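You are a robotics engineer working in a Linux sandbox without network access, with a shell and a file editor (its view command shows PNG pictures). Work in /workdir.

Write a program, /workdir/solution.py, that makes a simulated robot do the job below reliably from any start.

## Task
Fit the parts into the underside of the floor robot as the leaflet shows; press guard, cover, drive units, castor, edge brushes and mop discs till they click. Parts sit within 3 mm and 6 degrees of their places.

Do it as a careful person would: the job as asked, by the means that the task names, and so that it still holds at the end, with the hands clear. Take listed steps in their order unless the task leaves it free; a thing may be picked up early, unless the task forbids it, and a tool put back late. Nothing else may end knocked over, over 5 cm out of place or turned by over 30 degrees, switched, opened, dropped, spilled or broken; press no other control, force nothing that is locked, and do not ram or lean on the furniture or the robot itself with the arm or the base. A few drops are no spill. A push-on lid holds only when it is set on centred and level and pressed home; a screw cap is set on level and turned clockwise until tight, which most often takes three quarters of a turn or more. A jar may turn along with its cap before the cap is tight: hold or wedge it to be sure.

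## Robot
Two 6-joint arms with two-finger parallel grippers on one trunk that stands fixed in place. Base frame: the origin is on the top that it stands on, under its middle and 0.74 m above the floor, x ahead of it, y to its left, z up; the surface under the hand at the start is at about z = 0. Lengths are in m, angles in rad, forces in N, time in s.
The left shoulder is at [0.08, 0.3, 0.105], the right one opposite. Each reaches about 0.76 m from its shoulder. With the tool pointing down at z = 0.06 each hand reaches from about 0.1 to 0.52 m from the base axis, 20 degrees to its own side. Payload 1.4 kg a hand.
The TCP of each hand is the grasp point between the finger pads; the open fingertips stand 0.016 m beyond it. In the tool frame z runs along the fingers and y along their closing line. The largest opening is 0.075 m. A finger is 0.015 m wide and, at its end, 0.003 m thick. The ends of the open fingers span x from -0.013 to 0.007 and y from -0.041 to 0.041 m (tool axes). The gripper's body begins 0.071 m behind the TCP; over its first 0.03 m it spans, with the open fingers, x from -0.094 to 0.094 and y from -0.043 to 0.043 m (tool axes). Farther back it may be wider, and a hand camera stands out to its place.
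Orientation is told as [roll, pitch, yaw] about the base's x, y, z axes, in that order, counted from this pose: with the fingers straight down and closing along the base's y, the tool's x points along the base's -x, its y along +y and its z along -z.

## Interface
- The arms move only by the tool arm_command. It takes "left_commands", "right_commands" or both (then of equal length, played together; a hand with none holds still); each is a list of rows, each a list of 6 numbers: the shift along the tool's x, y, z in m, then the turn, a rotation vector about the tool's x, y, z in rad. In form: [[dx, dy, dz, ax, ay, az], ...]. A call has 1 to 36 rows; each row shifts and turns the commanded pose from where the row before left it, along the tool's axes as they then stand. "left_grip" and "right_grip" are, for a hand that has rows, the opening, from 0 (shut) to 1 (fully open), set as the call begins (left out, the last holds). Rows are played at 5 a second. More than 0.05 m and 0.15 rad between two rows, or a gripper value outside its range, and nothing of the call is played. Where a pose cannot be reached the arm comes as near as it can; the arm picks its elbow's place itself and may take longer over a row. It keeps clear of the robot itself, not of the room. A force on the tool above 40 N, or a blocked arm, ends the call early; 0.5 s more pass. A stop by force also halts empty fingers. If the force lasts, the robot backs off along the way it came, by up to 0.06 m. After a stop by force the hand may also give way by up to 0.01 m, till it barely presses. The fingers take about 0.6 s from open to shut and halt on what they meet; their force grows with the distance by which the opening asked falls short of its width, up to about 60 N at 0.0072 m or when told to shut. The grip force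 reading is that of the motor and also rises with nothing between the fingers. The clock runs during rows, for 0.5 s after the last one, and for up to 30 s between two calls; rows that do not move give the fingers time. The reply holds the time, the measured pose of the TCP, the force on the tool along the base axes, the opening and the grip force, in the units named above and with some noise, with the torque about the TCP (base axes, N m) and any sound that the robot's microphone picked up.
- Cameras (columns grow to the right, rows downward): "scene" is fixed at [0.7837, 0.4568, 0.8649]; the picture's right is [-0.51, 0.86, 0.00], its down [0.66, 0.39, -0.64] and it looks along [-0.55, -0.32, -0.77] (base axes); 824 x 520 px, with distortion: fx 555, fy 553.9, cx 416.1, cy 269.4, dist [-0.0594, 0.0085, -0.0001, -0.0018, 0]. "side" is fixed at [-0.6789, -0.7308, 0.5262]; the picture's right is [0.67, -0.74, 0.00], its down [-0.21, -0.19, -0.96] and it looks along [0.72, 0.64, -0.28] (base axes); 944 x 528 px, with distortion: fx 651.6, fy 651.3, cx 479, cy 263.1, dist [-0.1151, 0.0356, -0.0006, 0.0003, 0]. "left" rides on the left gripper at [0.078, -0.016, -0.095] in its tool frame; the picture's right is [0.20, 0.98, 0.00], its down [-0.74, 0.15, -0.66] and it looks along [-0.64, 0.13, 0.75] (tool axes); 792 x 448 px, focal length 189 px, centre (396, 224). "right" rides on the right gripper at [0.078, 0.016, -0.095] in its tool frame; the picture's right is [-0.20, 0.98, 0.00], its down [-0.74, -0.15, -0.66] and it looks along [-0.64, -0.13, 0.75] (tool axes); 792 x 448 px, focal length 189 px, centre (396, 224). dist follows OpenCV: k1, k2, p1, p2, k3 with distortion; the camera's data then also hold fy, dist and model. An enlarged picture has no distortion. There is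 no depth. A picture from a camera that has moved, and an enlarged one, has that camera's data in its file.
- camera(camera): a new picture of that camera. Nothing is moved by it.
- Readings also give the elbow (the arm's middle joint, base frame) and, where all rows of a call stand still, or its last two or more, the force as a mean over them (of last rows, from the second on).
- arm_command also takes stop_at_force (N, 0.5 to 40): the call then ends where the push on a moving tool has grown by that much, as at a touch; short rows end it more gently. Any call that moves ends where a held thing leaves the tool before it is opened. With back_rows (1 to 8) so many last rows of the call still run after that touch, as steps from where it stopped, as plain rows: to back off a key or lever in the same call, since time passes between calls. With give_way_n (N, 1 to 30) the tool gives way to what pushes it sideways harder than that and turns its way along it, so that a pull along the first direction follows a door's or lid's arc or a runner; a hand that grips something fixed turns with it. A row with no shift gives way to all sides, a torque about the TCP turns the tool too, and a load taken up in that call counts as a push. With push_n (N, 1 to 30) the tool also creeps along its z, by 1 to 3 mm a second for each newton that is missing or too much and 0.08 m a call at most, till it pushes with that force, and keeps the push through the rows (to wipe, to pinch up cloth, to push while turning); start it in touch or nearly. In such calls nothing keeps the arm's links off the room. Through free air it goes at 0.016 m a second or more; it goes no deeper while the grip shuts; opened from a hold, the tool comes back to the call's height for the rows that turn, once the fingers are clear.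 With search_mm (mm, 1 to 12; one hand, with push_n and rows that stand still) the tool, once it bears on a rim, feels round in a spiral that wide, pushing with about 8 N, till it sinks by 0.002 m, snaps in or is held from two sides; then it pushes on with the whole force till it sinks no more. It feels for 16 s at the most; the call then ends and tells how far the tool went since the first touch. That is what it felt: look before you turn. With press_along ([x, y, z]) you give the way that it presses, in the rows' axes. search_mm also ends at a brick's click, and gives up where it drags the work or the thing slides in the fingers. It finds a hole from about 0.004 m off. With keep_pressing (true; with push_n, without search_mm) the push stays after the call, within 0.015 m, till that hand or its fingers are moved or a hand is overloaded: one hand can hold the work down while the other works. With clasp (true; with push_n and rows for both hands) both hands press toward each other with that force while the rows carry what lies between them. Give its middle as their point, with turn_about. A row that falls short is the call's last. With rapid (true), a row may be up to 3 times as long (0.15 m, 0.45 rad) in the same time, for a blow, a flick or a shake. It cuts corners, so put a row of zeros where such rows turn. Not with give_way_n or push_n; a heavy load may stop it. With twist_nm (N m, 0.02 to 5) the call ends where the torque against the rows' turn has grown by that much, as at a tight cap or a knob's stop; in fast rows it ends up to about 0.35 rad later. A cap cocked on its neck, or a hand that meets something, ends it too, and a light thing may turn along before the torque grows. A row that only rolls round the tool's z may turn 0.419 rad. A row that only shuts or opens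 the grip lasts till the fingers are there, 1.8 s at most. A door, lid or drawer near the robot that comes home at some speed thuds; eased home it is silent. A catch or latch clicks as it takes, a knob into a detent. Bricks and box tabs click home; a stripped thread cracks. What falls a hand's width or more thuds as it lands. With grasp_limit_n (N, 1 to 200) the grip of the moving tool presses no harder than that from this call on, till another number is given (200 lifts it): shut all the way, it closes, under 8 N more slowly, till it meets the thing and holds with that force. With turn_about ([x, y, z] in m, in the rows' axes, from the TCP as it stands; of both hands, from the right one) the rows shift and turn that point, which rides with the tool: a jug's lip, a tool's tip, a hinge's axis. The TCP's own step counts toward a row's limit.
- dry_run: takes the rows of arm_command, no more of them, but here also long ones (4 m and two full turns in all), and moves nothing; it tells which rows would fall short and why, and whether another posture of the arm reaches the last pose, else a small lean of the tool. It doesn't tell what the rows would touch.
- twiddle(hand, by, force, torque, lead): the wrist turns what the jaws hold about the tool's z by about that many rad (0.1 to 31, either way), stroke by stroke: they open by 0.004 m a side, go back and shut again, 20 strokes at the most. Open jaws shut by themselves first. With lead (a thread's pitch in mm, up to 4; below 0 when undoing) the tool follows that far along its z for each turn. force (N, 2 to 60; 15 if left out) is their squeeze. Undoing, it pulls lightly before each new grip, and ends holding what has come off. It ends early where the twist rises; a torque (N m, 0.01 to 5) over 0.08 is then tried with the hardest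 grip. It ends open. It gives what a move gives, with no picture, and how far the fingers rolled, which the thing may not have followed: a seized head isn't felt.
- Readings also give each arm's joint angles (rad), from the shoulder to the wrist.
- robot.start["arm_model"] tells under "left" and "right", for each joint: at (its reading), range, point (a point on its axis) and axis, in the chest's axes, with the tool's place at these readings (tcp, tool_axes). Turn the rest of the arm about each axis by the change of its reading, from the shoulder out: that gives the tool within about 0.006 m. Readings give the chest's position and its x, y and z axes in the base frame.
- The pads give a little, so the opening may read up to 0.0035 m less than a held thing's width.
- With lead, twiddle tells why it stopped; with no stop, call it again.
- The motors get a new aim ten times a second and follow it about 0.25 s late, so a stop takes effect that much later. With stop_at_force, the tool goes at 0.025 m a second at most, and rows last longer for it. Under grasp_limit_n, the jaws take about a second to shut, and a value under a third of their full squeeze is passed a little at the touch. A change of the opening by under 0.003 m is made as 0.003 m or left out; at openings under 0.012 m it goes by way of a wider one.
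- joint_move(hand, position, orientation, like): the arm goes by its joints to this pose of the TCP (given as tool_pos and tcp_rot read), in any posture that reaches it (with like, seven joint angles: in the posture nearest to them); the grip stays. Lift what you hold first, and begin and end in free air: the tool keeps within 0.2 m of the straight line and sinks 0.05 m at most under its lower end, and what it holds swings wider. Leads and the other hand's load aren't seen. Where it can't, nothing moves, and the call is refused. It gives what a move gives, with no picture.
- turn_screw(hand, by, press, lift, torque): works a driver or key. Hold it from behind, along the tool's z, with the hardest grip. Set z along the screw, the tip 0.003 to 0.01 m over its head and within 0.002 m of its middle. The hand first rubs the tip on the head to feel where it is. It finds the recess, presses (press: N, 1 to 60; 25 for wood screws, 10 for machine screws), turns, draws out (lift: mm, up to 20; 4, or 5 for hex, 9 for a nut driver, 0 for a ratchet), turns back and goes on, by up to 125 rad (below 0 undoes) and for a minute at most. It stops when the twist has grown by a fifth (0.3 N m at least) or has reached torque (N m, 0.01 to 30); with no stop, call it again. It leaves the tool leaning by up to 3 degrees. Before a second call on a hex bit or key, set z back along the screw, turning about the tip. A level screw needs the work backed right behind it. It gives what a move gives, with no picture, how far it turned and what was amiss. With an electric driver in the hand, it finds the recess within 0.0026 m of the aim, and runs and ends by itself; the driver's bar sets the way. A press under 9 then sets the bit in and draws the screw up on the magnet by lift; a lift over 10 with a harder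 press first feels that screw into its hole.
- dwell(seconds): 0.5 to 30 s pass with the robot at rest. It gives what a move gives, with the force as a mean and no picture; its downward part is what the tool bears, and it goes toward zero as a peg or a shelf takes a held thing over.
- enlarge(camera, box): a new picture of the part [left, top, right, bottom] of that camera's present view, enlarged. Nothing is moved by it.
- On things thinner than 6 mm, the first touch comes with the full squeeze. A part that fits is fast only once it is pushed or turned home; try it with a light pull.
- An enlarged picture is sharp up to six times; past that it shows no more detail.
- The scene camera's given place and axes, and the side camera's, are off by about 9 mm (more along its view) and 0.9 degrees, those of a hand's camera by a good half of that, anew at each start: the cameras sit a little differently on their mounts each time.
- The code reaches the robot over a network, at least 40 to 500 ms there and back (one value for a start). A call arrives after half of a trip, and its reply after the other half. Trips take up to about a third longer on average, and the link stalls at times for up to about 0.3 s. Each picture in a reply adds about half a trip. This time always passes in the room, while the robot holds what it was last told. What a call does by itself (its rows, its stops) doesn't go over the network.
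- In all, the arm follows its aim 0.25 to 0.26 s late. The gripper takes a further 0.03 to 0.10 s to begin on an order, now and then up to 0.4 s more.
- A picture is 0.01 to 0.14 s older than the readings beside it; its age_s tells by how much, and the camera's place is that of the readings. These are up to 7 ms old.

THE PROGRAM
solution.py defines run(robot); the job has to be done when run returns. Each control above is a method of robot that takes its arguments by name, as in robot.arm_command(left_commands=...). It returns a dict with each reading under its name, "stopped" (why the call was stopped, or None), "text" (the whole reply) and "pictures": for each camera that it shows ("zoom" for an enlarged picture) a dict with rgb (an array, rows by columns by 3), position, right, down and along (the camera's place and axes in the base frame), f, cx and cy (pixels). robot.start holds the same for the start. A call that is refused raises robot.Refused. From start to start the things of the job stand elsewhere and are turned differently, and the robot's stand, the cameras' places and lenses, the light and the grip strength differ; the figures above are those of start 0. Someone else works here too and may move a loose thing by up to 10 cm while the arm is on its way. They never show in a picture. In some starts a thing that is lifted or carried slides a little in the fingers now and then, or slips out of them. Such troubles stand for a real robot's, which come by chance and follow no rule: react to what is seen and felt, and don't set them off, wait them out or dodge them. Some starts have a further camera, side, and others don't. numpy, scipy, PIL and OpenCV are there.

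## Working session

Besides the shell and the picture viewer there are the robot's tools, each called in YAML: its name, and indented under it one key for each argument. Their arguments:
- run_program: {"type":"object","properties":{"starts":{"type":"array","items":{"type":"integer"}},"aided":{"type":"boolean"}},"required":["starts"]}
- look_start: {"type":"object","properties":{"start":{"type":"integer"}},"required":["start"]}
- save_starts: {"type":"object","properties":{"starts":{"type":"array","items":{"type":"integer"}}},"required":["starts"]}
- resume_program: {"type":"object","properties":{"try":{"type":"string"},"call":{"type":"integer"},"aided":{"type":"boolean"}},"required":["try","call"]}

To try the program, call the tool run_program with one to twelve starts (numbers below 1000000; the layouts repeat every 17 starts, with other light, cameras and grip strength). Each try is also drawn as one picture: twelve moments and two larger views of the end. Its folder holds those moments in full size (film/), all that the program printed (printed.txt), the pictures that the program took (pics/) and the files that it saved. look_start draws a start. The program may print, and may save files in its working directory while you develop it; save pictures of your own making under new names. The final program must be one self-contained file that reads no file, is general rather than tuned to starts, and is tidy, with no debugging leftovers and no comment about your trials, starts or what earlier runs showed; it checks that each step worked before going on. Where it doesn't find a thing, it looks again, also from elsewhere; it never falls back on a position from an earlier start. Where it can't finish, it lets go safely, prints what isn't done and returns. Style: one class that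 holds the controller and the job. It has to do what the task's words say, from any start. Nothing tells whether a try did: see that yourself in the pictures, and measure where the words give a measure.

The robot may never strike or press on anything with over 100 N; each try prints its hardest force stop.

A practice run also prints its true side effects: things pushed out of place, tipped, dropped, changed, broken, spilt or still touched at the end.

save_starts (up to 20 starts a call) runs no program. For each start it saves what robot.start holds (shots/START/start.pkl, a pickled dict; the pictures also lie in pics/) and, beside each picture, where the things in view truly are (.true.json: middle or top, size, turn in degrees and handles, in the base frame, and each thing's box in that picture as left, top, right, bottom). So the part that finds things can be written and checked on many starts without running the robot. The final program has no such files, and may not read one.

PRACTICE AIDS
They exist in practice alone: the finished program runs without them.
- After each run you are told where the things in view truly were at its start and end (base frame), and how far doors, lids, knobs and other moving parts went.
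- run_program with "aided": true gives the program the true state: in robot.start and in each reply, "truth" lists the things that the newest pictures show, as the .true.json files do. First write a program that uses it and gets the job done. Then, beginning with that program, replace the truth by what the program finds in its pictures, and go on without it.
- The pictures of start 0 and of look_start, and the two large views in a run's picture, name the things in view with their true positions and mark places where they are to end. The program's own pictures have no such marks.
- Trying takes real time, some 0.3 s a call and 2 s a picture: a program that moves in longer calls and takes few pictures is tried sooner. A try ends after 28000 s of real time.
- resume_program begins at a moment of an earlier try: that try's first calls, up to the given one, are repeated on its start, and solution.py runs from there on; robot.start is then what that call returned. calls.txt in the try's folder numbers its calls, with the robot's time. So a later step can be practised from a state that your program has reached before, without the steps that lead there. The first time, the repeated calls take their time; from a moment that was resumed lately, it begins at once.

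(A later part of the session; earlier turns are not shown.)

```bash
cd /workdir/dev/src; cat d_vision.py e_arm.py
```

```text
# ---------------------------------------------------------------- pictures

# Log red/green, log blue/green and log brightness of each paint, less those of the green board.
PAINT_MEANS = np.array([(0, 0, 0), (0.82, -0.37, 0.05), (-0.36, 0.7, -0.05), (-0.16, 0.45, 0.16),
                        (0.15, 0.18, 0.1), (0.175, 0.19, -0.17), (0.18, 0.15, -0.78), (0.19, 0.12, 0.5),
                        (0, 0, -0.1), (0.105, 0.135, 0.02)], np.float32)
PAINT_SIGMAS = np.array([(99, 99, 99), (0.16, 0.24, 0.5), (0.27, 0.2, 0.6), (0.09, 0.07, 0.33),
                         (0.04, 0.04, 0.45), (0.035, 0.03, 0.28), (0.055, 0.05, 0.36), (0.04, 0.035, 0.42),
                         (0.035, 0.035, 0.35), (0.04, 0.05, 0.22)], np.float32)
TINT_AXES = np.array([(1, 0, 1 / 3), (-1, -1, 1 / 3), (0, 1, 1 / 3)], np.float32)


def tint(colours):
    return np.log(colours.astype(np.float32) + 8) @ TINT_AXES


def likeness(tints, paints):
    return (1 + np.sum(((tints - PAINT_MEANS[paints]) / PAINT_SIGMAS[paints]) ** 2, -1) / 12) ** -3


def board_tint(pictures):
    """The tint of the green board in one camera's pictures, or None if it does not show."""
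    tints = np.concatenate([tint(cv2.blur(p["rgb"], (5, 5))[::4, ::4]).reshape(-1, 3) for p in pictures])
    green = tints[(tints[:, 0] + tints[:, 1] < -0.24) & (tints[:, :2] < -0.02).all(1)]
    return np.median(green, 0) if len(green) > 200 else None


def camera_pose(picture):
    axes = np.stack([picture["right"], picture["down"], picture["along"]], 1)
    return pose(Rotation.from_matrix(axes).as_matrix(), picture["position"])


def make_view(picture, place, blockers=(), balance=None):
    """A picture taken from place. blockers: (hulls, pose) pairs that stand in front of things."""
    return Record(image=cv2.GaussianBlur(picture["rgb"], (0, 0), 0.7), pose=place, f=picture["f"],
                  middle=np.array([picture["cx"], picture["cy"]]) - 0.5, blockers=list(blockers),
                  balance=balance, cache={})


def altered(view, **changes):
    return Record(**{**vars(view), **changes})


def pixels(view, local):
    """Pixels of points in the camera's axes, and which of them lie in the picture."""
    spots = local[..., :2] / np.maximum(local[..., 2:], 0.01) * view.f + view.middle
    height, width = view.image.shape[:2]
    inside = (spots > 3).all(-1) & (spots[..., 0] < width - 4) & (spots[..., 1] < height - 4)
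    return spots, inside & (local[..., 2] > 0.02)


def blocked(view, points):
    out = np.zeros(len(points), bool)
    for hulls, place in view.blockers:
        out |= hidden(points, view.pose[:3, 3], hulls, place)
    return out


def visible_edges(model, place, view, most=400):
    edges = outline(model, carry(inverse(place), view.pose[:3, 3]))
    world = carry(place, edges.points)
    keep = np.flatnonzero(pixels(view, carry(inverse(view.pose), world))[1])
    keep = keep[~blocked(view, world[keep])]
    keep = keep[np.linspace(0, len(keep) - 1, min(most, len(keep))).astype(int)]
    return Record(**{key: value[keep] for key, value in vars(edges).items()})


def edge_lines(view, relative, edges):
    """Edge points in the camera's axes, their pixels and their normals in the picture."""
    local = carry(relative, edges.points)
    way = edges.tangents @ np.swapaxes(relative[..., :3, :3], -1, -2)
    way = unit(way[..., :2] * local[..., 2:] - local[..., :2] * way[..., 2:])
    return local, pixels(view, local)[0], way[..., ::-1] * [-1, 1]


def edge_candidates(view, spots, normals, edges, reach):
    """Offsets and strengths of the brightness steps along each edge point's normal."""
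    steps = np.arange(-reach - 3, reach + 4)
    line = spots[:, None] + steps[:, None] * normals[:, None]
    aside = (normals[:, ::-1] * [1.5, -1.5])[:, None]
    profile = sum(cv2.remap(view.image, (line + k * aside).astype(np.float32), None, cv2.INTER_LINEAR,
                            borderMode=cv2.BORDER_REPLICATE).astype(np.float32) for k in (-1, 0, 1)) / 3
    change = profile[:, 3:-1] - profile[:, 1:-3]
    size = norm(change)
    before, here, after = size[:, :-2], size[:, 1:-1], size[:, 2:]
    strength = here / (norm(profile[:, 3:-3]) + 25)
    peak = (here >= before) & (here > after) & (strength > 0.04)
    peak &= change[:, 1:-1].sum(2) * edges.step[:, None] >= 0
    offsets = steps[3:-3] + 0.5 * (before - after) / np.minimum(before - 2 * here + after, -1e-6)
    strength = np.where(peak, np.minimum(strength / 0.2, 1.0), 0.0)
    if view.balance is not None:
        for side, colours in enumerate((profile[:, :-6], profile[:, 6:])):
            strength *= 0.2 + 0.8 * likeness(tint(colours) - view.balance, edges.paints[:, side, None])
    return np.where(peak, offsets, 0.0), strength


def match_edges(view, place, edges, blur, pivot):
    """For each edge point: how far its edge is off (pixels), how sure, and the Jacobian."""
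    relative = inverse(view.pose) @ place
    local, spots, normals = edge_lines(view, relative, edges)
    offsets, strength = edge_candidates(view, spots, normals, edges, int(2.5 * blur + 2))
    chance = strength * np.exp(-0.5 * (offsets / blur) ** 2)
    rows, best = np.arange(len(spots)), chance.argmax(1)
    slope = np.c_[normals, -np.sum(normals * local[:, :2], 1) / local[:, 2]] * view.f / local[:, 2:]
    slope = slope @ view.pose[:3, :3].T
    lever = (edges.points - pivot) @ place[:3, :3].T
    return offsets[rows, best], chance[rows, best] / (chance.sum(1) + 0.1), np.c_[slope, cross(lever, slope)]


def refine(model, place, views, prior, blurs=(4, 3, 2, 1.5, 1, 1), anchor=None):
    """Fits the model's edges to the views. prior: information about the step from anchor."""
    anchor = place if anchor is None else anchor
    found = Record(pose=place, support=0.0, count=0, information=prior)
    for stage, blur in enumerate(blurs):
        if stage % 3 == 0:
            seen = [(view, edges) for view in views
                    for edges in [visible_edges(model, found.pose, view)] if len(edges.points) > 5]
        if not seen:
            break
        weights = np.concatenate([edges.weight for _, edges in seen])
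        for _ in range(2):
            offset, sure, jacobian = map(np.concatenate, zip(*(
                match_edges(view, found.pose, edges, blur, model.centre) for view, edges in seen)))
            scaled = jacobian.T * (sure * weights / (2.0 * blur ** 2))
            information = scaled @ jacobian + prior
            step = np.linalg.solve(information, scaled @ offset + prior @ gap(found.pose, anchor, model.centre))
            found = Record(pose=nudge(found.pose, step, model.centre), count=len(sure),
                           support=np.average(sure, weights=weights), information=information)
    return found


def view_tints(view):
    if "tints" not in view.cache:
        view.cache["tints"] = tint(cv2.GaussianBlur(view.image, (0, 0), 1.2)) - view.balance
    return view.cache["tints"]


def edge_distances(view):
    """For eight directions, each pixel's distance to the nearest edge that faces that way."""
    if "distances" not in view.cache:
        smooth = cv2.GaussianBlur(np.log(view.image.astype(np.float32) + 20), (0, 0), 0.9)
        dx, dy = cv2.Sobel(smooth, -1, 1, 0), cv2.Sobel(smooth, -1, 0, 1)
        xx, yy, xy = (np.einsum("ijk,ijk->ij", a, b) for a, b in ((dx, dx), (dy, dy), (dx, dy)))
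        angle, size = 0.5 * np.arctan2(2 * xy, xx - yy), 1000 * np.sqrt(np.hypot(xx - yy, 2 * xy))
        thin = cv2.Canny(*((size * f(angle)).astype(np.int16) for f in (np.cos, np.sin)), 170, 300, L2gradient=True)
        sector = np.where(thin > 0, np.floor(angle * 8 / np.pi).astype(np.int8) % 8, -1)
        view.cache["distances"] = np.stack([np.minimum(cv2.distanceTransform(
            ((sector != k) & (sector != (k - 1) % 8)).astype(np.uint8), cv2.DIST_L2, 3) * 3, 255).astype(np.uint8)
            for k in range(8)])
    return view.cache["distances"]


def visible_skin(model, place, view, most=80):
    eye = carry(inverse(place), view.pose[:3, 3])
    keep = np.flatnonzero(np.sum(unit(eye - model.skin) * model.skin_normals, 1) > 0.2)
    keep = keep[np.linspace(0, len(keep) - 1, min(most, len(keep))).astype(int)]
    keep = keep[~hidden(model.skin[keep], eye, model.hulls) & ~blocked(view, carry(place, model.skin[keep]))]
    return model.skin[keep], model.skin_paints[keep]


def rate_colours(model, middle, poses, views, most=80):
    """How well the colours in the views bear out poses that lie around middle."""
    total, count = np.zeros((2, len(poses)))
    for view in views:
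        points, paints = visible_skin(model, middle, view, most)
        spots, inside = pixels(view, carry((inverse(view.pose) @ poses).astype(np.float32), points))
        x, y = np.moveaxis(np.rint(spots * inside[..., None]).astype(int), -1, 0)
        total += (likeness(view_tints(view)[y, x], paints) * inside).sum(1)
        count += inside.sum(1)
    return total / (0.7 * count + 0.3 * count.max() + 4)


def rate_edges(model, middle, poses, views, blur):
    """How well the edges in the views bear them out, to within blur (m)."""
    total, count = np.zeros((2, len(poses)))
    for view in views:
        edges = visible_edges(model, middle, view, 120)
        local, spots, normals = edge_lines(view, (inverse(view.pose) @ poses).astype(np.float32), edges)
        inside = pixels(view, local)[1]
        x, y = np.moveaxis(np.rint(spots * inside[..., None]).astype(int), -1, 0)
        sector = np.rint(np.arctan2(normals[..., 1], normals[..., 0]) * 8 / np.pi).astype(int) % 8
        off = edge_distances(view)[sector, y, x] / 3 / (1 + blur * view.f / np.maximum(local[..., 2], 0.02))
        total += (np.exp(-0.5 * off ** 2) * inside) @ edges.weight
        count += inside @ edges.weight
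    return total / (0.7 * count + 0.3 * count.max() + 4)


def rate(model, middle, poses, views, blur):
    return rate_colours(model, middle, poses, views), rate_edges(model, middle, poses, views, blur)


def prospects(model, stances, spots, views, blur, count):
    """The best few poses, apart from each other, out of all stances at all spots, with their ratings."""
    views = [altered(view, blockers=[]) for view in views]
    middle, places = shift(*spots.mean(0)), pose(position=spots)
    colours = np.max([rate_colours(model, middle @ stance, places @ stance, views, 30)
                      for stance in stances[::len(stances) // 5 + 1]], 0)
    places = places[np.argsort(-colours)[:200]] if colours.max() > 0.2 else places[:0]
    found = []
    if len(places):
        scores = np.array([np.prod(rate(model, middle @ stance, places @ stance, views, blur), 0) for stance in stances])
        for _ in range(count):
            stance, place = np.unravel_index(scores.argmax(), scores.shape)
            found.append((places[place] @ stances[stance], scores[stance, place]))
            alike = norm(gap(stances[stance], stances)[:, 3:]) < 0.5
            scores[np.ix_(alike, norm(places[:, :3, 3] - places[place, :3, 3]) < 0.025)] = 0.0
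    return found


def anneal(model, start, covariance, views, rounds=6, count=160):
    """The best pose that a shrinking random search around start comes upon, and its rating."""
    random = np.random.default_rng(0)
    scale = np.r_[1, 1, 1, [0.6 * model.radius] * 3]
    precision = np.linalg.inv(covariance)
    mean, spread_now = np.zeros(6), covariance
    for _ in range(rounds):
        steps = mean + np.vstack([np.zeros(6), random.multivariate_normal(np.zeros(6), spread_now, count)])
        blur = max(0.3 * norm(np.sqrt(np.diag(spread_now)) * scale), 0.7 * MM)
        poses = nudge(start, steps, model.centre)
        score = np.mean(rate(model, poses[0], poses, views, blur), 0)
        order = np.argsort(0.003 * np.sum(steps @ precision * steps, 1) - score)[:count // 12]
        mean = np.average(steps[order], 0, np.arange(len(order), 0, -1) ** 2)
        spread_now = 0.7 * np.cov(steps[order].T) + 0.15 * spread_now
    return Record(pose=poses[order[0]], score=score[order[0]])


def locate(model, start, covariance, views, coarse=True):
    """Search, then edge fit. quality is the product of the colour and edge ratings."""
    guess = anneal(model, start, covariance, views).pose if coarse else start
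    found = refine(model, guess, views, np.linalg.inv(covariance), (6, 4, 3, 2, 1.5, 1, 1), start)
    found.colour, found.edge = (float(r[0]) for r in rate(model, found.pose, found.pose[None], views, 0.4 * MM))
    found.quality = np.sqrt(found.colour) * found.edge
    return found


# ---------------------------------------------------------------- arms

JOINT_LIMITS = np.array([[-2.583, -1.535, 0.035, -1.535, 0.035, -2.059],
                         [3.019, 2.059, 3.054, 1.535, 3.106, 2.059]])
WRIST = np.array([-0.044, 0.0, -0.1663])
UPPER_ARM, FOREARM, KINK = 0.264, np.hypot(0.245, 0.06), np.arctan2(0.06, 0.245)
ERROR_SIGMAS = np.r_[0.04, 0.02, 0.02, 0.04, 0.04, 0.04,    # joint zeros
                     0.03, 0.03, 0.012,                     # place of the shoulder
                     [0.004] * 3, [0.007] * 3,              # camera mount
                     [0.008] * 3]                           # sag of the three pitch joints


def links(side, q):
    """Poses of the six links and of the tool, for one or many sets of joint angles."""
    offsets = [(0.06, 0.3 * side, 0), (0.02, 0, 0.105), (0, 0, UPPER_ARM), (-0.06, 0, 0.245), (0, 0, 0.074), (0, 0, 0)]
    axes = [-side * Z_AXIS, Y_AXIS, Y_AXIS, Y_AXIS, -side * X_AXIS, Y_AXIS]
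    frames, frame = [], np.eye(4)
    for angle, offset, axis in zip(np.moveaxis(q, -1, 0), offsets, axes):
        frame = frame @ shift(*offset) @ spin(angle, axis)
        frames.append(frame)
    return frames + [frame @ spin(side * np.pi / 2, X_AXIS) @ shift(*-WRIST)]


def joint_angles(side, tools):
    """Elbow-up joint angles for tool poses, and how far they are from any limit (rad)."""
    x, y, z = np.moveaxis(carry(tools, WRIST) - [0.06, 0.3 * side, 0.105], -1, 0)
    heading = np.arctan2(y, x)
    local = spin(-heading)[..., :3, :3] @ tools[..., :3, :3]
    yaw = np.arccos(np.clip(-side * local[..., 1, 2], -1, 1))
    pitch = np.arctan2(local[..., 0, 2], local[..., 2, 2]) % (2 * np.pi)
    normal = np.stack([np.cos(pitch), 0 * pitch, -np.sin(pitch)], -1)
    roll = np.arctan2(side * np.sum(normal * local[..., 1], -1), np.sum(normal * local[..., 0], -1))
    out, up = np.hypot(x, y) - 0.02 - 0.074 * np.sin(pitch), z - 0.074 * np.cos(pitch)
    stretch = (out ** 2 + up ** 2 - UPPER_ARM ** 2 - FOREARM ** 2) / (2 * UPPER_ARM * FOREARM)
    bend = np.arccos(np.clip(stretch, -1, 1))
    shoulder = np.arctan2(out, up) - np.arctan2(FOREARM * np.sin(bend), UPPER_ARM + FOREARM * np.cos(bend))
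    q = np.stack([-side * heading, shoulder, bend + KINK, pitch - shoulder - bend - KINK, yaw, roll], -1)
    slack = np.minimum(q - JOINT_LIMITS[0], JOINT_LIMITS[1] - q).min(-1)
    return q, np.minimum(slack, np.minimum((bend - 0.35) / 3, np.sin(yaw) - 0.3))


def bending(q, errors):
    """How far the true joint angles are from the read ones."""
    fore = q[..., 1] + q[..., 2] - KINK
    levers = np.stack([np.sin(q[..., 1]), np.sin(fore), np.sin(fore + KINK + q[..., 3])], -1)
    torques = np.cumsum(levers[..., ::-1] * [0.3, 0.5, 0.7], -1)[..., ::-1]
    return errors[:6] + np.insert(torques * errors[15:], [0, 3, 3], 0.0, axis=-1)


def true_links(arm, q, errors=None):
    errors = arm.errors if errors is None else errors
    return [shift(*errors[6:9]) @ frame for frame in links(arm.side, q + bending(q, errors))]


def true_tool(arm, q):
    return true_links(arm, q)[-1]


def mount(arm, errors=None):
    """The camera's pose in the tool's axes."""
    errors = arm.errors if errors is None else errors
    return nudge(arm.given_mount, errors[9:15])


def true_camera(arm, q, errors=None):
    return true_links(arm, q, errors)[-1] @ mount(arm, errors)


def solve(arm, tools):
    """The joint readings at which the tool truly has these poses, and their slack."""
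    bent, slack = joint_angles(arm.side, shift(*-arm.errors[6:9]) @ tools)
    q = bent - bending(bent - bending(bent, arm.errors), arm.errors)
    return q, np.minimum(slack, np.minimum(q - JOINT_LIMITS[0], JOINT_LIMITS[1] - q).min(-1))


def jacobian(side, q):
    frames = links(side, q + np.vstack([np.zeros(6), 1e-6 * np.eye(6)]))[-1]
    return gap(frames[0], frames[1:]).T / 1e-6


def camera_jacobian(arm, q, point):
    """How a point that is fixed to the camera moves and turns with the arm's errors."""
    camera = true_camera(arm, q)
    pivot = carry(inverse(camera), point)
    return np.stack([gap(camera, true_camera(arm, q, arm.errors + step), pivot) / 1e-6
                     for step in 1e-6 * np.eye(len(arm.errors))], 1)


def calibrate(arm):
    """Fits the arm's errors to the camera poses that its pictures gave."""
    readings = np.array([s.q for s in arm.sightings])
    cameras = np.array([s.camera for s in arm.sightings])
    weights = np.array([s.weight for s in arm.sightings])

    def misfit(errors):
        steps = (weights @ gap(cameras, true_camera(arm, readings, errors))[..., None])[..., 0]
        return np.r_[(steps / (1 + (norm(steps)[:, None] / 4) ** 2) ** 0.25).ravel(), errors / ERROR_SIGMAS]

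    best = least_squares(misfit, arm.errors, x_scale=ERROR_SIGMAS)
    arm.errors, arm.covariance = best.x, np.linalg.inv(best.jac.T @ best.jac)


def rows_through(start, poses):
    """Rows for arm_command that lead from start through the poses."""
    steps = inverse(np.concatenate([[start], poses[:-1]])) @ poses
    return np.c_[steps[:, :3, 3], rotvec(steps[:, :3, :3])]


# ---------------------------------------------------------------- room for the arms

def bulk(length, width, low, high, x=0.0, y=0.0, rounded=0.0):
    """An obstacle (in mm): a box whose upright edges may be rounded."""
    return Record(pose=shift(x * MM, y * MM, (low + high) / 2 * MM), rounded=rounded * MM,
                  half=np.array([length, width, high - low]) * MM / 2)


def drum(radius, low, high, x=0.0, y=0.0):
    return bulk(2 * radius, 2 * radius, low, high, x, y, radius)


def placed(bulks, place):
    return [Record(pose=place @ b.pose, half=b.half, rounded=b.rounded) for b in bulks]


def distance(points, body):
    local = np.abs((points - body.pose[:3, 3]) @ body.pose[:3, :3]) - body.half
    flat = local[:, :2] + body.rounded
    outside = np.c_[norm(np.maximum(flat, 0)) + np.minimum(flat.max(1), 0) - body.rounded, local[:, 2]]
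    return norm(np.maximum(outside, 0)) + np.minimum(outside.max(1), 0)


def clearances(centres, radii, bulks, enough=0.03):
    """For each ball, the gap to the table or the nearest obstacle, up to what is enough."""
    points, radii = centres.reshape(-1, 3), np.broadcast_to(radii, centres.shape[:-1]).ravel()
    gaps = np.minimum(points[:, 2] - radii, enough)
    x, y, z = np.ascontiguousarray(points.T)
    reach = radii + enough
    for body in bulks:
        middle, size = body.pose[:3, 3], np.abs(body.pose[:3, :3]) @ body.half
        near = np.flatnonzero(z - reach < middle[2] + size[2])
        for along, axis in ((y, 1), (x, 0)):
            near = near[np.abs(along[near] - middle[axis]) < size[axis] + reach[near]]
        gaps[near] = np.minimum(gaps[near], distance(points[near], body) - radii[near])
    return gaps.reshape(centres.shape[:-1])


def finger_balls():
    """Balls (x, y, z, radius) that fill a finger whose inner face is y = 0."""
    balls = []
    for z, count in ((14.5, 3), (10, 3), (4, 3), (-3, 3), (-11, 4), (-21, 4), (-33, 4), (-47, 4), (-58, 4)):
        radius = np.interp(z, [-50, -12, 16], [12.5, 4, 1.4])
        back = np.interp(z, [-60, -38, -10, 12, 16], [-88, -50, -26, -7, -5.5])
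        balls += [(x, radius, z, radius) for x in np.linspace(back + radius, 5.5 - radius, count)]
    return np.array(balls) * MM


FINGER_BALLS = finger_balls()
PALM_BALLS = MM * np.array(
    [(x, y, -93, 22) for x in (-72, -44, -16) for y in (-21, 21)]
    + [(x, y, -77, 6) for x in (-88, 0) for y in (-40, 0, 40)]
    + [(-44, 0, -128, 35), (-44, 0, -166, 38), (15, 0, -130, 14), (45, 0, -119, 14)])
LINK_BALLS = {1: [(0, 0, z, 42) for z in (190, 264)], 2: [(-60, 0, z, 38) for z in (40, 110, 180, 245)],
              3: [(-40, 0, 74, 45), (-65, 0, 74, 38)]}


def arm_balls(arm, q, opening, load=()):
    """Centres and radii of balls that fill the arm; the fingers come first, then the load."""
    frames = true_links(arm, q)
    finger = FINGER_BALLS + [0, opening / 2, 0, 0]
    hand = np.vstack([finger, finger * [1, -1, 1, 1], np.reshape(load, (-1, 4)), PALM_BALLS,
                      np.r_[arm.given_mount[:3, 3] + [5 * MM, 0, -8 * MM], 23 * MM]])
    groups = [(frames[-1], hand)] + [(frames[k], np.array(balls) * MM) for k, balls in LINK_BALLS.items()]
    return (np.concatenate([carry(frame, balls[:, :3]) for frame, balls in groups], -2),
            np.concatenate([balls[:, 3] for _, balls in groups]))
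```

```bash
cd /workdir/dev/src; cat f_parts.py g_control.py
```

```text
# ---------------------------------------------------------------- the parts and how they are held

LYING = spin(np.pi / 2, X_AXIS)
PINCH = 10 * MM


def grips(width, height, leans, across=Y_AXIS, seats=True, flips=(0,)):
    """Tool poses in a part's axes that pinch it at a height, leaning about the closing line."""
    out = []
    for lean, flip in product(np.radians(leans), flips):
        upright = spin(flip + np.arctan2(-across[0], across[1])) @ pose(TOOL_DOWN)
        rise = max(0.0, 6 * np.cos(lean) + 5.5 * abs(np.sin(lean)) - 6) if abs(lean) < 0.6 else 0.0
        out.append(Record(pose=shift(z=(height + rise) * MM) @ upright @ spin(lean, Y_AXIS) @ shift(z=-PINCH),
                          width=width * MM, lean=lean, seats=seats))
    return out


def part_kind(name, model, bulks, holds, seats, mouth, turns=2, clicks=False, lying=None, span=5, sketch=None):
    """seats: (x, y, z) of the part's foot on the deck. mouth: the height over the deck at which it enters.

    turns: how many ways round it fits.
    lying: the turn that lays it on its side. span: the opening of the fingertips that press on its top.
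    """
    ways = np.array(list(product(np.linspace(-1, 1, 5), (-1.0, 0.0, 1.0), (-1.0, 1.0))))
    rims = np.c_[unit(ways[:, :2]), ways[:, 2]]
    corners = np.concatenate([carry(b.pose, b.half * (rims if b.rounded else ways)) for b in bulks])
    return Record(name=name, model=model, sketch=sketch or model, bulks=bulks, grips=holds, corners=corners,
                  seats=[shift(*np.multiply(seat, MM)) for seat in seats], mouth=(mouth - seats[0][2]) * MM, turns=turns,
                  clicks=clicks, lying=lying, sides=[np.eye(4)] + [spin(np.pi)] * (turns == 1) + [lying] * (lying is not None), span=span * MM, round=turns > 2,
                  height=model.high[2],
                  release=max(0.0, 2 * MM - seats[0][2] * MM - carry(holds[0].pose, [0, 0, 16 * MM])[2]))


def part_kinds():
    """The kinds of parts in the order of the leaflet."""
    slight = (0, 10, -10, 20, -20, 30, -30)
    steep = [sign * lean for lean in (40, 45, 50, 70, 90, 110) for sign in (1, -1)]
    pair = (1, -1)
    return [
        part_kind("brush roller", roller_shape(), [bulk(148, 33, 0, 31)], grips(31, 16.5, slight, flips=(0, np.pi)),
                  [(0, -2, -14)], 0, turns=1, sketch=roller_shape(vanes=False)),
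        part_kind("roller guard", frame_shape((164.1, 48.45), (123.3, 35), 12.9, GREY, 0.0), [bulk(164, 49, 0, 13)],
                  grips(49, 9.5, slight), [(0, -2, 0)], 8, clicks=True, span=39),
        part_kind("battery", shape(block(70.7, 36.7, 0, 31.8, NAVY, bevel=1.0)), [bulk(71, 37, 0, 32)],
                  grips(37, 21, slight), [(0, 68, -24)], 0, span=15),
        part_kind("battery cover", shape(block(79.8, 45.85, 0, 11.8, SLATE, bevel=0.5)), [bulk(80, 46, 0, 12)],
                  grips(46, 9, slight), [(0, 68, 0)], 8, clicks=True, span=20),
        part_kind("drive unit", drive_shape(), [bulk(29, 71, 0, 34), bulk(18, 44, 34, 53)],
                  grips(29, 22, slight, X_AXIS) + grips(71, 21, steep, seats=False),
                  [(108 * side, -4, -24) for side in pair], 0, clicks=True, lying=ALONG_X),
        part_kind("castor", castor_shape(), [drum(14.5, 0, 46)],
                  grips(29, 22, slight, X_AXIS) + grips(29, 22, steep, X_AXIS, seats=False),
                  [(0, 116, -24)], 0, turns=24, clicks=True, lying=LYING),
        part_kind("dust box", frame_shape((65.7, 51.7), (60.95, 46.75), 33.6, CLEAR, 0.2, CLEAR), [bulk(66, 52, 0, 34)],
                  grips(52, 23, slight), [(0, -80, -24)], 0, span=46.5),
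        part_kind("filter", frame_shape((58.7, 44.6), (51.8, 37.3), 18.5, ORANGE, 1.1, WHITE), [bulk(59, 45, 0, 19)],
                  grips(45, 15, slight), [(0, -80, 0)], 10, span=38),
        part_kind("edge brush", brush_shape(), [drum(12, 0, 22), drum(36, 0, 6)], grips(24, 16, slight),
                  [(84 * side, 83, 0) for side in pair], 10.5, turns=24, clicks=True),
        part_kind("mop disc", mop_shape(), [drum(28.5, 0, 21)], grips(57, 13, slight),
                  [(69 * side, -82, 0) for side in pair], 10, turns=24, clicks=True)]


DECK_BULKS = [drum(140, -62, 0)] + [drum(r, 0, 12, side * x, y) for side in (1, -1)
                                    for r, x, y in ((8, 69, -82), (5, 84, 83))]
STAND_BULKS = [drum(55, 0, 80), drum(40, 0, 900)] + [
    body for y in (300, -300) for body in (drum(55, 0, 140, 65, y), bulk(100, 220, 0, 22, 60, y))]


def spins(kind):
    return spin(np.arange(kind.turns) * 2 * np.pi / kind.turns)


def resting(kind, side, yaws):
    """The part on one of its sides at several yaws, with its middle over the origin and its foot at height 0."""
    return spin(yaws) @ shift(*-carry(side, kind.model.centre)[:2], -carry(side, kind.model.corners)[:, 2].min()) @ side


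def overlap(one, other):
    """Whether two things, each with a kind and a pose, take up the same space."""
    middle = one.kind.model.centre
    core = middle + np.multiply.outer([0.0, 0.3, 0.6], one.kind.corners[:30] - middle).reshape(-1, 3)
    return distance(carry(one.pose, core), placed(other.kind.bulks, other.pose)[0]).min() < 0


def yaw_of(place):
    return np.arctan2(place[1, 0], place[0, 0])


def level(place, height):
    """The same place and yaw, lying flat at a height."""
    return shift(place[0, 3], place[1, 3], height) @ spin(yaw_of(place))


def tilt_of(place):
    return np.arccos(np.clip(place[..., 2, 2], -1, 1))


def raised(poses, height):
    return shift(z=height) @ poses


def upward(tool):
    """The direction nearest to straight up in which open fingers slide off what is between them."""
    return unit(Z_AXIS - tool[2, 1] * tool[:3, 1])


def cheapest_carries(costs, goals, most=4):
    """The holds (arm, place, way round, grip), two a carry, that lead from place 0 to a goal."""
    ways, best = costs.argmin(2), costs.min(2)
    remaining = [np.full(best.shape[1], np.inf)]
    remaining[0][goals] = 0.0
    for _ in range(most):
        onward = (best + remaining[-1][:, None]).min(1, keepdims=True)
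        remaining.append(np.minimum(remaining[-1], (best + onward + 1.0).min((0, 2))))
    total, holds, place = remaining.pop()[0], [], 0
    while np.isfinite(total) and place not in goals:
        onward = best + remaining.pop()[:, None]
        arm, grip = np.unravel_index((best[:, place] + onward.min(1)).argmin(), best[:, place].shape)
        target = onward[arm, :, grip].argmin()
        holds += [(arm, k, ways[arm, k, grip], grip) for k in (place, target)]
        place = target
    return total, holds


# ---------------------------------------------------------------- the controller and the job

FRICTION = np.array([5.0, 13.0, 17.0, 11.0, 13.0, 12.0]) * 1e-3
STIFFNESS = np.array([80.0, 80.0, 80.0, 10.0, 10.0, 10.0])
FULL_OPENING = 75 * MM
SQUEEZE = 45.0
HOVER = 45 * MM
FINGERTIPS = np.array([(-6, 0, 16), (6, 0, 16)]) * MM
PRESSES = (8, 12, 16, 20, 24, 28, 32, 36)
SEEN, SURE = 0.3, 0.56


class Assembler:
    """Drives both arms and fits the parts. A step that fails raises RuntimeError."""

    def __init__(self, robot):
        self.robot = robot
        self.kinds = part_kinds()
        self.deck_model = deck_shape()
        self.deck = self.board = self.leaflet = None
        self.stand = np.eye(4)
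        self.parts = [Record(kind=kind, pose=None, last=None, seat=None, clicked=False, presses=0)
                      for kind in self.kinds for _ in kind.seats]
        self.clicked = False
        self.random = np.random.default_rng(1)
        self.arms = [self.make_arm(name, side) for name, side in (("left", 1.0), ("right", -1.0))]

    # -------------------------------------------------------- moving

    def make_arm(self, name, side):
        start = self.robot.start
        arm = Record(name=name, side=side, errors=np.zeros(len(ERROR_SIGMAS)), covariance=np.diag(ERROR_SIGMAS ** 2),
                     sightings=[], balance=None, part=None, held=None, width=0.0, origin=None, adrift=True)
        self.read(arm, start)
        arm.aim = arm.q
        arm.given_mount = inverse(links(side, arm.q)[-1]) @ camera_pose(start["pictures"][name])
        arm.rest = np.array([-0.85, -0.55, 1.75, 1.2, np.pi / 2, 0.0])
        q = self.random.uniform([-1.7, -0.9, 0.6, -0.2, 0.7, -1.9], [1.7, 1.2, 2.5, 1.45, 2.45, 1.9], (12000, 6))
        tools = links(side, q)[-1]
        arm.postures = q[(tools[:, 2, 2] < -0.55) & (tools[:, 2, 3] > 0.1) & (tools[:, 2, 3] < 0.3)]
        return arm

    def read(self, arm, reply):
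        turn = Rotation.from_euler("xyz", reply[arm.name + "_tcp_rot"]).as_matrix()
        arm.q = joint_angles(arm.side, pose(turn @ TOOL_DOWN, reply[arm.name + "_tool_pos"]))[0]
        arm.opening = reply[arm.name + "_opening"]
        arm.push = reply[arm.name + "_wrist_force"][2]
        self.listen(reply)

    def listen(self, reply):
        heard = reply["text"].lower().partition("heard:")[2]
        self.clicked |= "snap" in heard or "click" in heard

    def play(self, arm, aims, opening=None, **options):
        """Commands the joints through the aims, one a row. False if the arm was stopped."""
        aims = np.clip(np.atleast_2d(aims), *JOINT_LIMITS)
        if opening is not None:
            options[arm.name + "_grip"] = float(np.clip(opening / FULL_OPENING, 0, 1))
        while True:
            steps = np.diff(np.vstack([arm.aim, aims]), axis=0)
            rows = rows_through(links(arm.side, arm.aim)[-1], links(arm.side, aims)[-1])
            long = np.flatnonzero((norm(rows[:, :3]) > 0.048) | (norm(rows[:, 3:]) > 0.145))
            if not len(long):
                break
            aims = np.insert(aims, long, aims[long] - steps[long] / 2, axis=0)
        for first in range(0, len(rows), 36):
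            reply = self.robot.arm_command(**{arm.name + "_commands": rows[first:first + 36].tolist()}, **options)
            self.read(arm, reply)
            arm.aim = aims[:first + 36][-1]
            if reply["stopped"] or "push_n" in options:
                arm.aim, arm.adrift = arm.q, True
                return not reply["stopped"]
        return True

    def anchor(self, arm):
        """Makes the commanded pose known again after a call that changed it by itself."""
        tool = links(arm.side, arm.q)[-1]
        angles = Rotation.from_matrix(tool[:3, :3] @ TOOL_DOWN).as_euler("xyz")
        try:
            reply = self.robot.joint_move(hand=arm.name, position=tool[:3, 3].tolist(), orientation=angles.tolist(),
                                          like=np.insert(arm.q, 2, 0.0).tolist())
        except self.robot.Refused:
            return
        arm.aim, arm.adrift = arm.q, bool(reply["stopped"])
        self.read(arm, reply)

    def set_grip(self, arm, opening, **options):
        self.play(arm, np.tile(arm.aim, (4, 1)), opening, **options)

    def glide(self, arm, tool, step=6 * MM, lead=1.0):
        """Moves in a straight line, each joint's aim leading it by its friction."""
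        start = true_tool(arm, arm.q)
        way = gap(start, tool)
        count = int(max(norm(way[:3]) / step, norm(way[3:]) / (8 * step))) + 2
        shares = np.sin(np.arange(count + 1) / count * np.pi / 2) ** 2
        path = solve(arm, nudge(start, np.outer(shares, way)))[0]
        rates = np.diff(path, axis=0) / np.diff(shares)[:, None]
        aims = path[1:] + lead * FRICTION * np.sign(rates) * (np.abs(rates) > 0.002)
        return self.play(arm, np.vstack([aims, aims[-1]]))

    def settle(self, arm, tool, tolerance=0.9 * MM, tries=5, pivot=np.zeros(3)):
        """Works off what is left of a move with those joints that are worth breaking loose."""
        subsets = np.array(list(product((0.0, 1.0), repeat=6)))
        weights = np.r_[1, 1, 0.7, 0.08, 0.08, 0.08]
        for attempt in range(tries + 1):
            now = true_tool(arm, arm.q)
            miss = gap(now, tool, pivot) * weights
            if norm(miss) < tolerance or attempt == tries:
                break
            effect = gap(now, true_tool(arm, arm.q + 1e-6 * np.eye(6)), pivot).T * weights[:, None] / 1e-6
            moves = (np.linalg.pinv(effect * subsets[:, None]) @ miss) * subsets
            scatter = np.maximum(0.0015, 0.005 - np.abs(moves)) * subsets * norm(effect.T)
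            move = moves[np.argmin(norm(miss - moves @ effect.T) ** 2 + norm(scatter) ** 2)]
            if not move.any():
                break
            way, lead = np.sign(move), arm.aim - arm.q
            aim = arm.q + np.where(way != 0, move + way * np.clip(lead * way, FRICTION, 2 * FRICTION + 0.01), 0.6 * lead)
            self.play(arm, [(arm.aim + aim) / 2, aim, aim])
        return norm(miss)

    def reach(self, arm, tool, **options):
        self.glide(arm, tool)
        return self.settle(arm, tool, **options)

    def lift(self, arm, height=HOVER):
        tool = true_tool(arm, arm.q)
        self.glide(arm, shift(*height * upward(tool)) @ tool, lead=1.4)

    def levers(self, arm, point):
        """How a point of the tool rises with each joint."""
        return gap(true_tool(arm, arm.q), true_tool(arm, arm.q + 1e-6 * np.eye(6)), point)[:, 2] / 1e-6

    def dip(self, arm, depth, point):
        """Sinks a little by the shoulder alone, which hardly moves the tool sideways."""
        turns = np.linspace(0, -depth / self.levers(arm, point)[1], 5) + FRICTION[1]
        self.play(arm, (arm.q + arm.aim) / 2 * (np.arange(6) != 1) + np.outer(arm.q[1] + turns, np.arange(6) == 1))

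    def bear_down(self, arm, point, forces, until):
        """Presses straight down with a point of the tool, by growing forces, until a condition holds."""
        base, levers = arm.q, self.levers(arm, point)
        for force in forces:
            if until():
                break
            aim = base - levers * force / STIFFNESS - FRICTION * np.tanh(levers / 0.03)
            if not self.play(arm, [(arm.aim + aim) / 2, aim, aim]) or arm.push > 36:
                break
        self.play(arm, np.linspace(arm.aim, arm.q, 4)[1:])
        return until()

    # -------------------------------------------------------- keeping clear

    def obstacles(self, arm=None, without=None):
        bulks = placed(STAND_BULKS, self.stand)
        if self.deck is not None:
            bulks += placed(DECK_BULKS, self.deck)
        if self.board is None:
            bulks.append(bulk(1000, 3000, 0, 400, x=1020))
        else:
            bulks += placed([bulk(780, 320, 0, 12)], self.board)
            bulks += placed([bulk(424, 292, -130, 0, y=145)], self.leaflet @ LEANING)
        for part in self.parts:
            if part is not without and part.pose is not None:
                bulks += placed(part.kind.bulks, part.pose)
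        if arm and any(part.pose is None for part in self.parts):
            bulks.append(bulk(3000, 3000, 0, 90 if self.deck is None else 65))
        for other in self.arms if arm else ():
            if other is not arm:
                centres, radii = arm_balls(other, other.q, other.opening)
                large = radii > 12 * MM
                bulks += [placed([drum(r + 10, -r - 10, r + 10)], shift(*c))[0] for c, r in zip(centres[large], radii[large] / MM)]
        return bulks

    def room(self, arm, q, bulks):
        """The least gap between the arm, with what it holds, and anything else."""
        load = () if arm.part is None else np.pad(carry(arm.held, arm.part.kind.corners), ((0, 0), (0, 1)))
        return clearances(*arm_balls(arm, q, arm.opening, load), bulks).min(-1)

    def route(self, arm, goal):
        """Joint angles to pass through on a free way to goal."""
        bulks = self.obstacles(arm, arm.part)
        ends = np.array([arm.q, goal])
        tools = true_tool(arm, ends)
        allowed = self.room(arm, ends, bulks) - 3 * MM
        lifts = [np.clip(solve(arm, raised(tools, height))[0], *(JOINT_LIMITS + [[0.05], [-0.05]]))
                 for height in (0.03, 0.07, 0.12)]
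        high = arm.postures[links(arm.side, arm.postures)[-1][:, 2, 3] > 0.2]
        detours = high[np.argsort(norm(high - ends[0]) + norm(high - ends[1]))[:40:5]]
        nodes = np.vstack([ends, *lifts, detours])
        paths = [[0, *up, *over, *down, 1] for up in ([], [2], [4], [6]) for down in ([], [3], [5], [7])
                 for over in [[]] + [[k] for k in range(8, len(nodes))]]
        paths.sort(key=lambda path: norm(np.diff(nodes[path], axis=0) * [2, 2, 2, 1, 1, 0.5]).sum() + 0.1 * len(path))
        margins = {}

        def margin(a, b):
            if (a, b) not in margins:
                q = np.linspace(nodes[a], nodes[b], 4 + int(norm(nodes[b] - nodes[a]) / 0.05))
                away = norm(true_tool(arm, q)[:, None, :3, 3] - tools[:, :3, 3])
                needed = np.minimum((allowed + 0.25 * away).min(1), 24 * MM)
                margins[a, b] = (self.room(arm, q, bulks) - needed).min()
            return margins[a, b]

        for shortfall in (0, 6 * MM, 12 * MM):
            for path in paths:
                if all(margin(a, b) >= -shortfall for a, b in zip(path, path[1:])):
                    return nodes[path[1:]]
        raise RuntimeError(f"the {arm.name} arm has no free way")

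    def travel(self, arm, goal, opening=None):
        """Goes by a free way to these joint angles."""
        for node in self.route(arm, goal):
            steps = gap(*(links(arm.side, np.linspace(arm.q, node, 9)[part])[-1] for part in (slice(8), slice(1, 9))))
            count = int(8 * max(norm(steps[:, :3]).max() / 0.028, norm(steps[:, 3:]).max() / 0.085)) + 2
            shares = np.sin(np.arange(1, count + 1) / count * np.pi / 2) ** 2
            lead = 0.8 * FRICTION * np.tanh((node - arm.q) / 0.01)
            if not self.play(arm, np.vstack([arm.q + np.outer(shares, node - arm.q) + lead, node + lead])):
                raise RuntimeError(f"the {arm.name} arm was stopped on its way")
            if arm.adrift and self.room(arm, arm.q, self.obstacles(arm, arm.part)) > 20 * MM:
                self.anchor(arm)
        if opening is not None and abs(opening - arm.opening) > 2 * MM:
            self.set_grip(arm, opening)

    def take_over(self, arm):
        """Sends the other arm out of the way."""
        for other in self.arms:
            if other is not arm and norm(other.q - other.rest) > 0.15:
                self.travel(other, other.rest)
```

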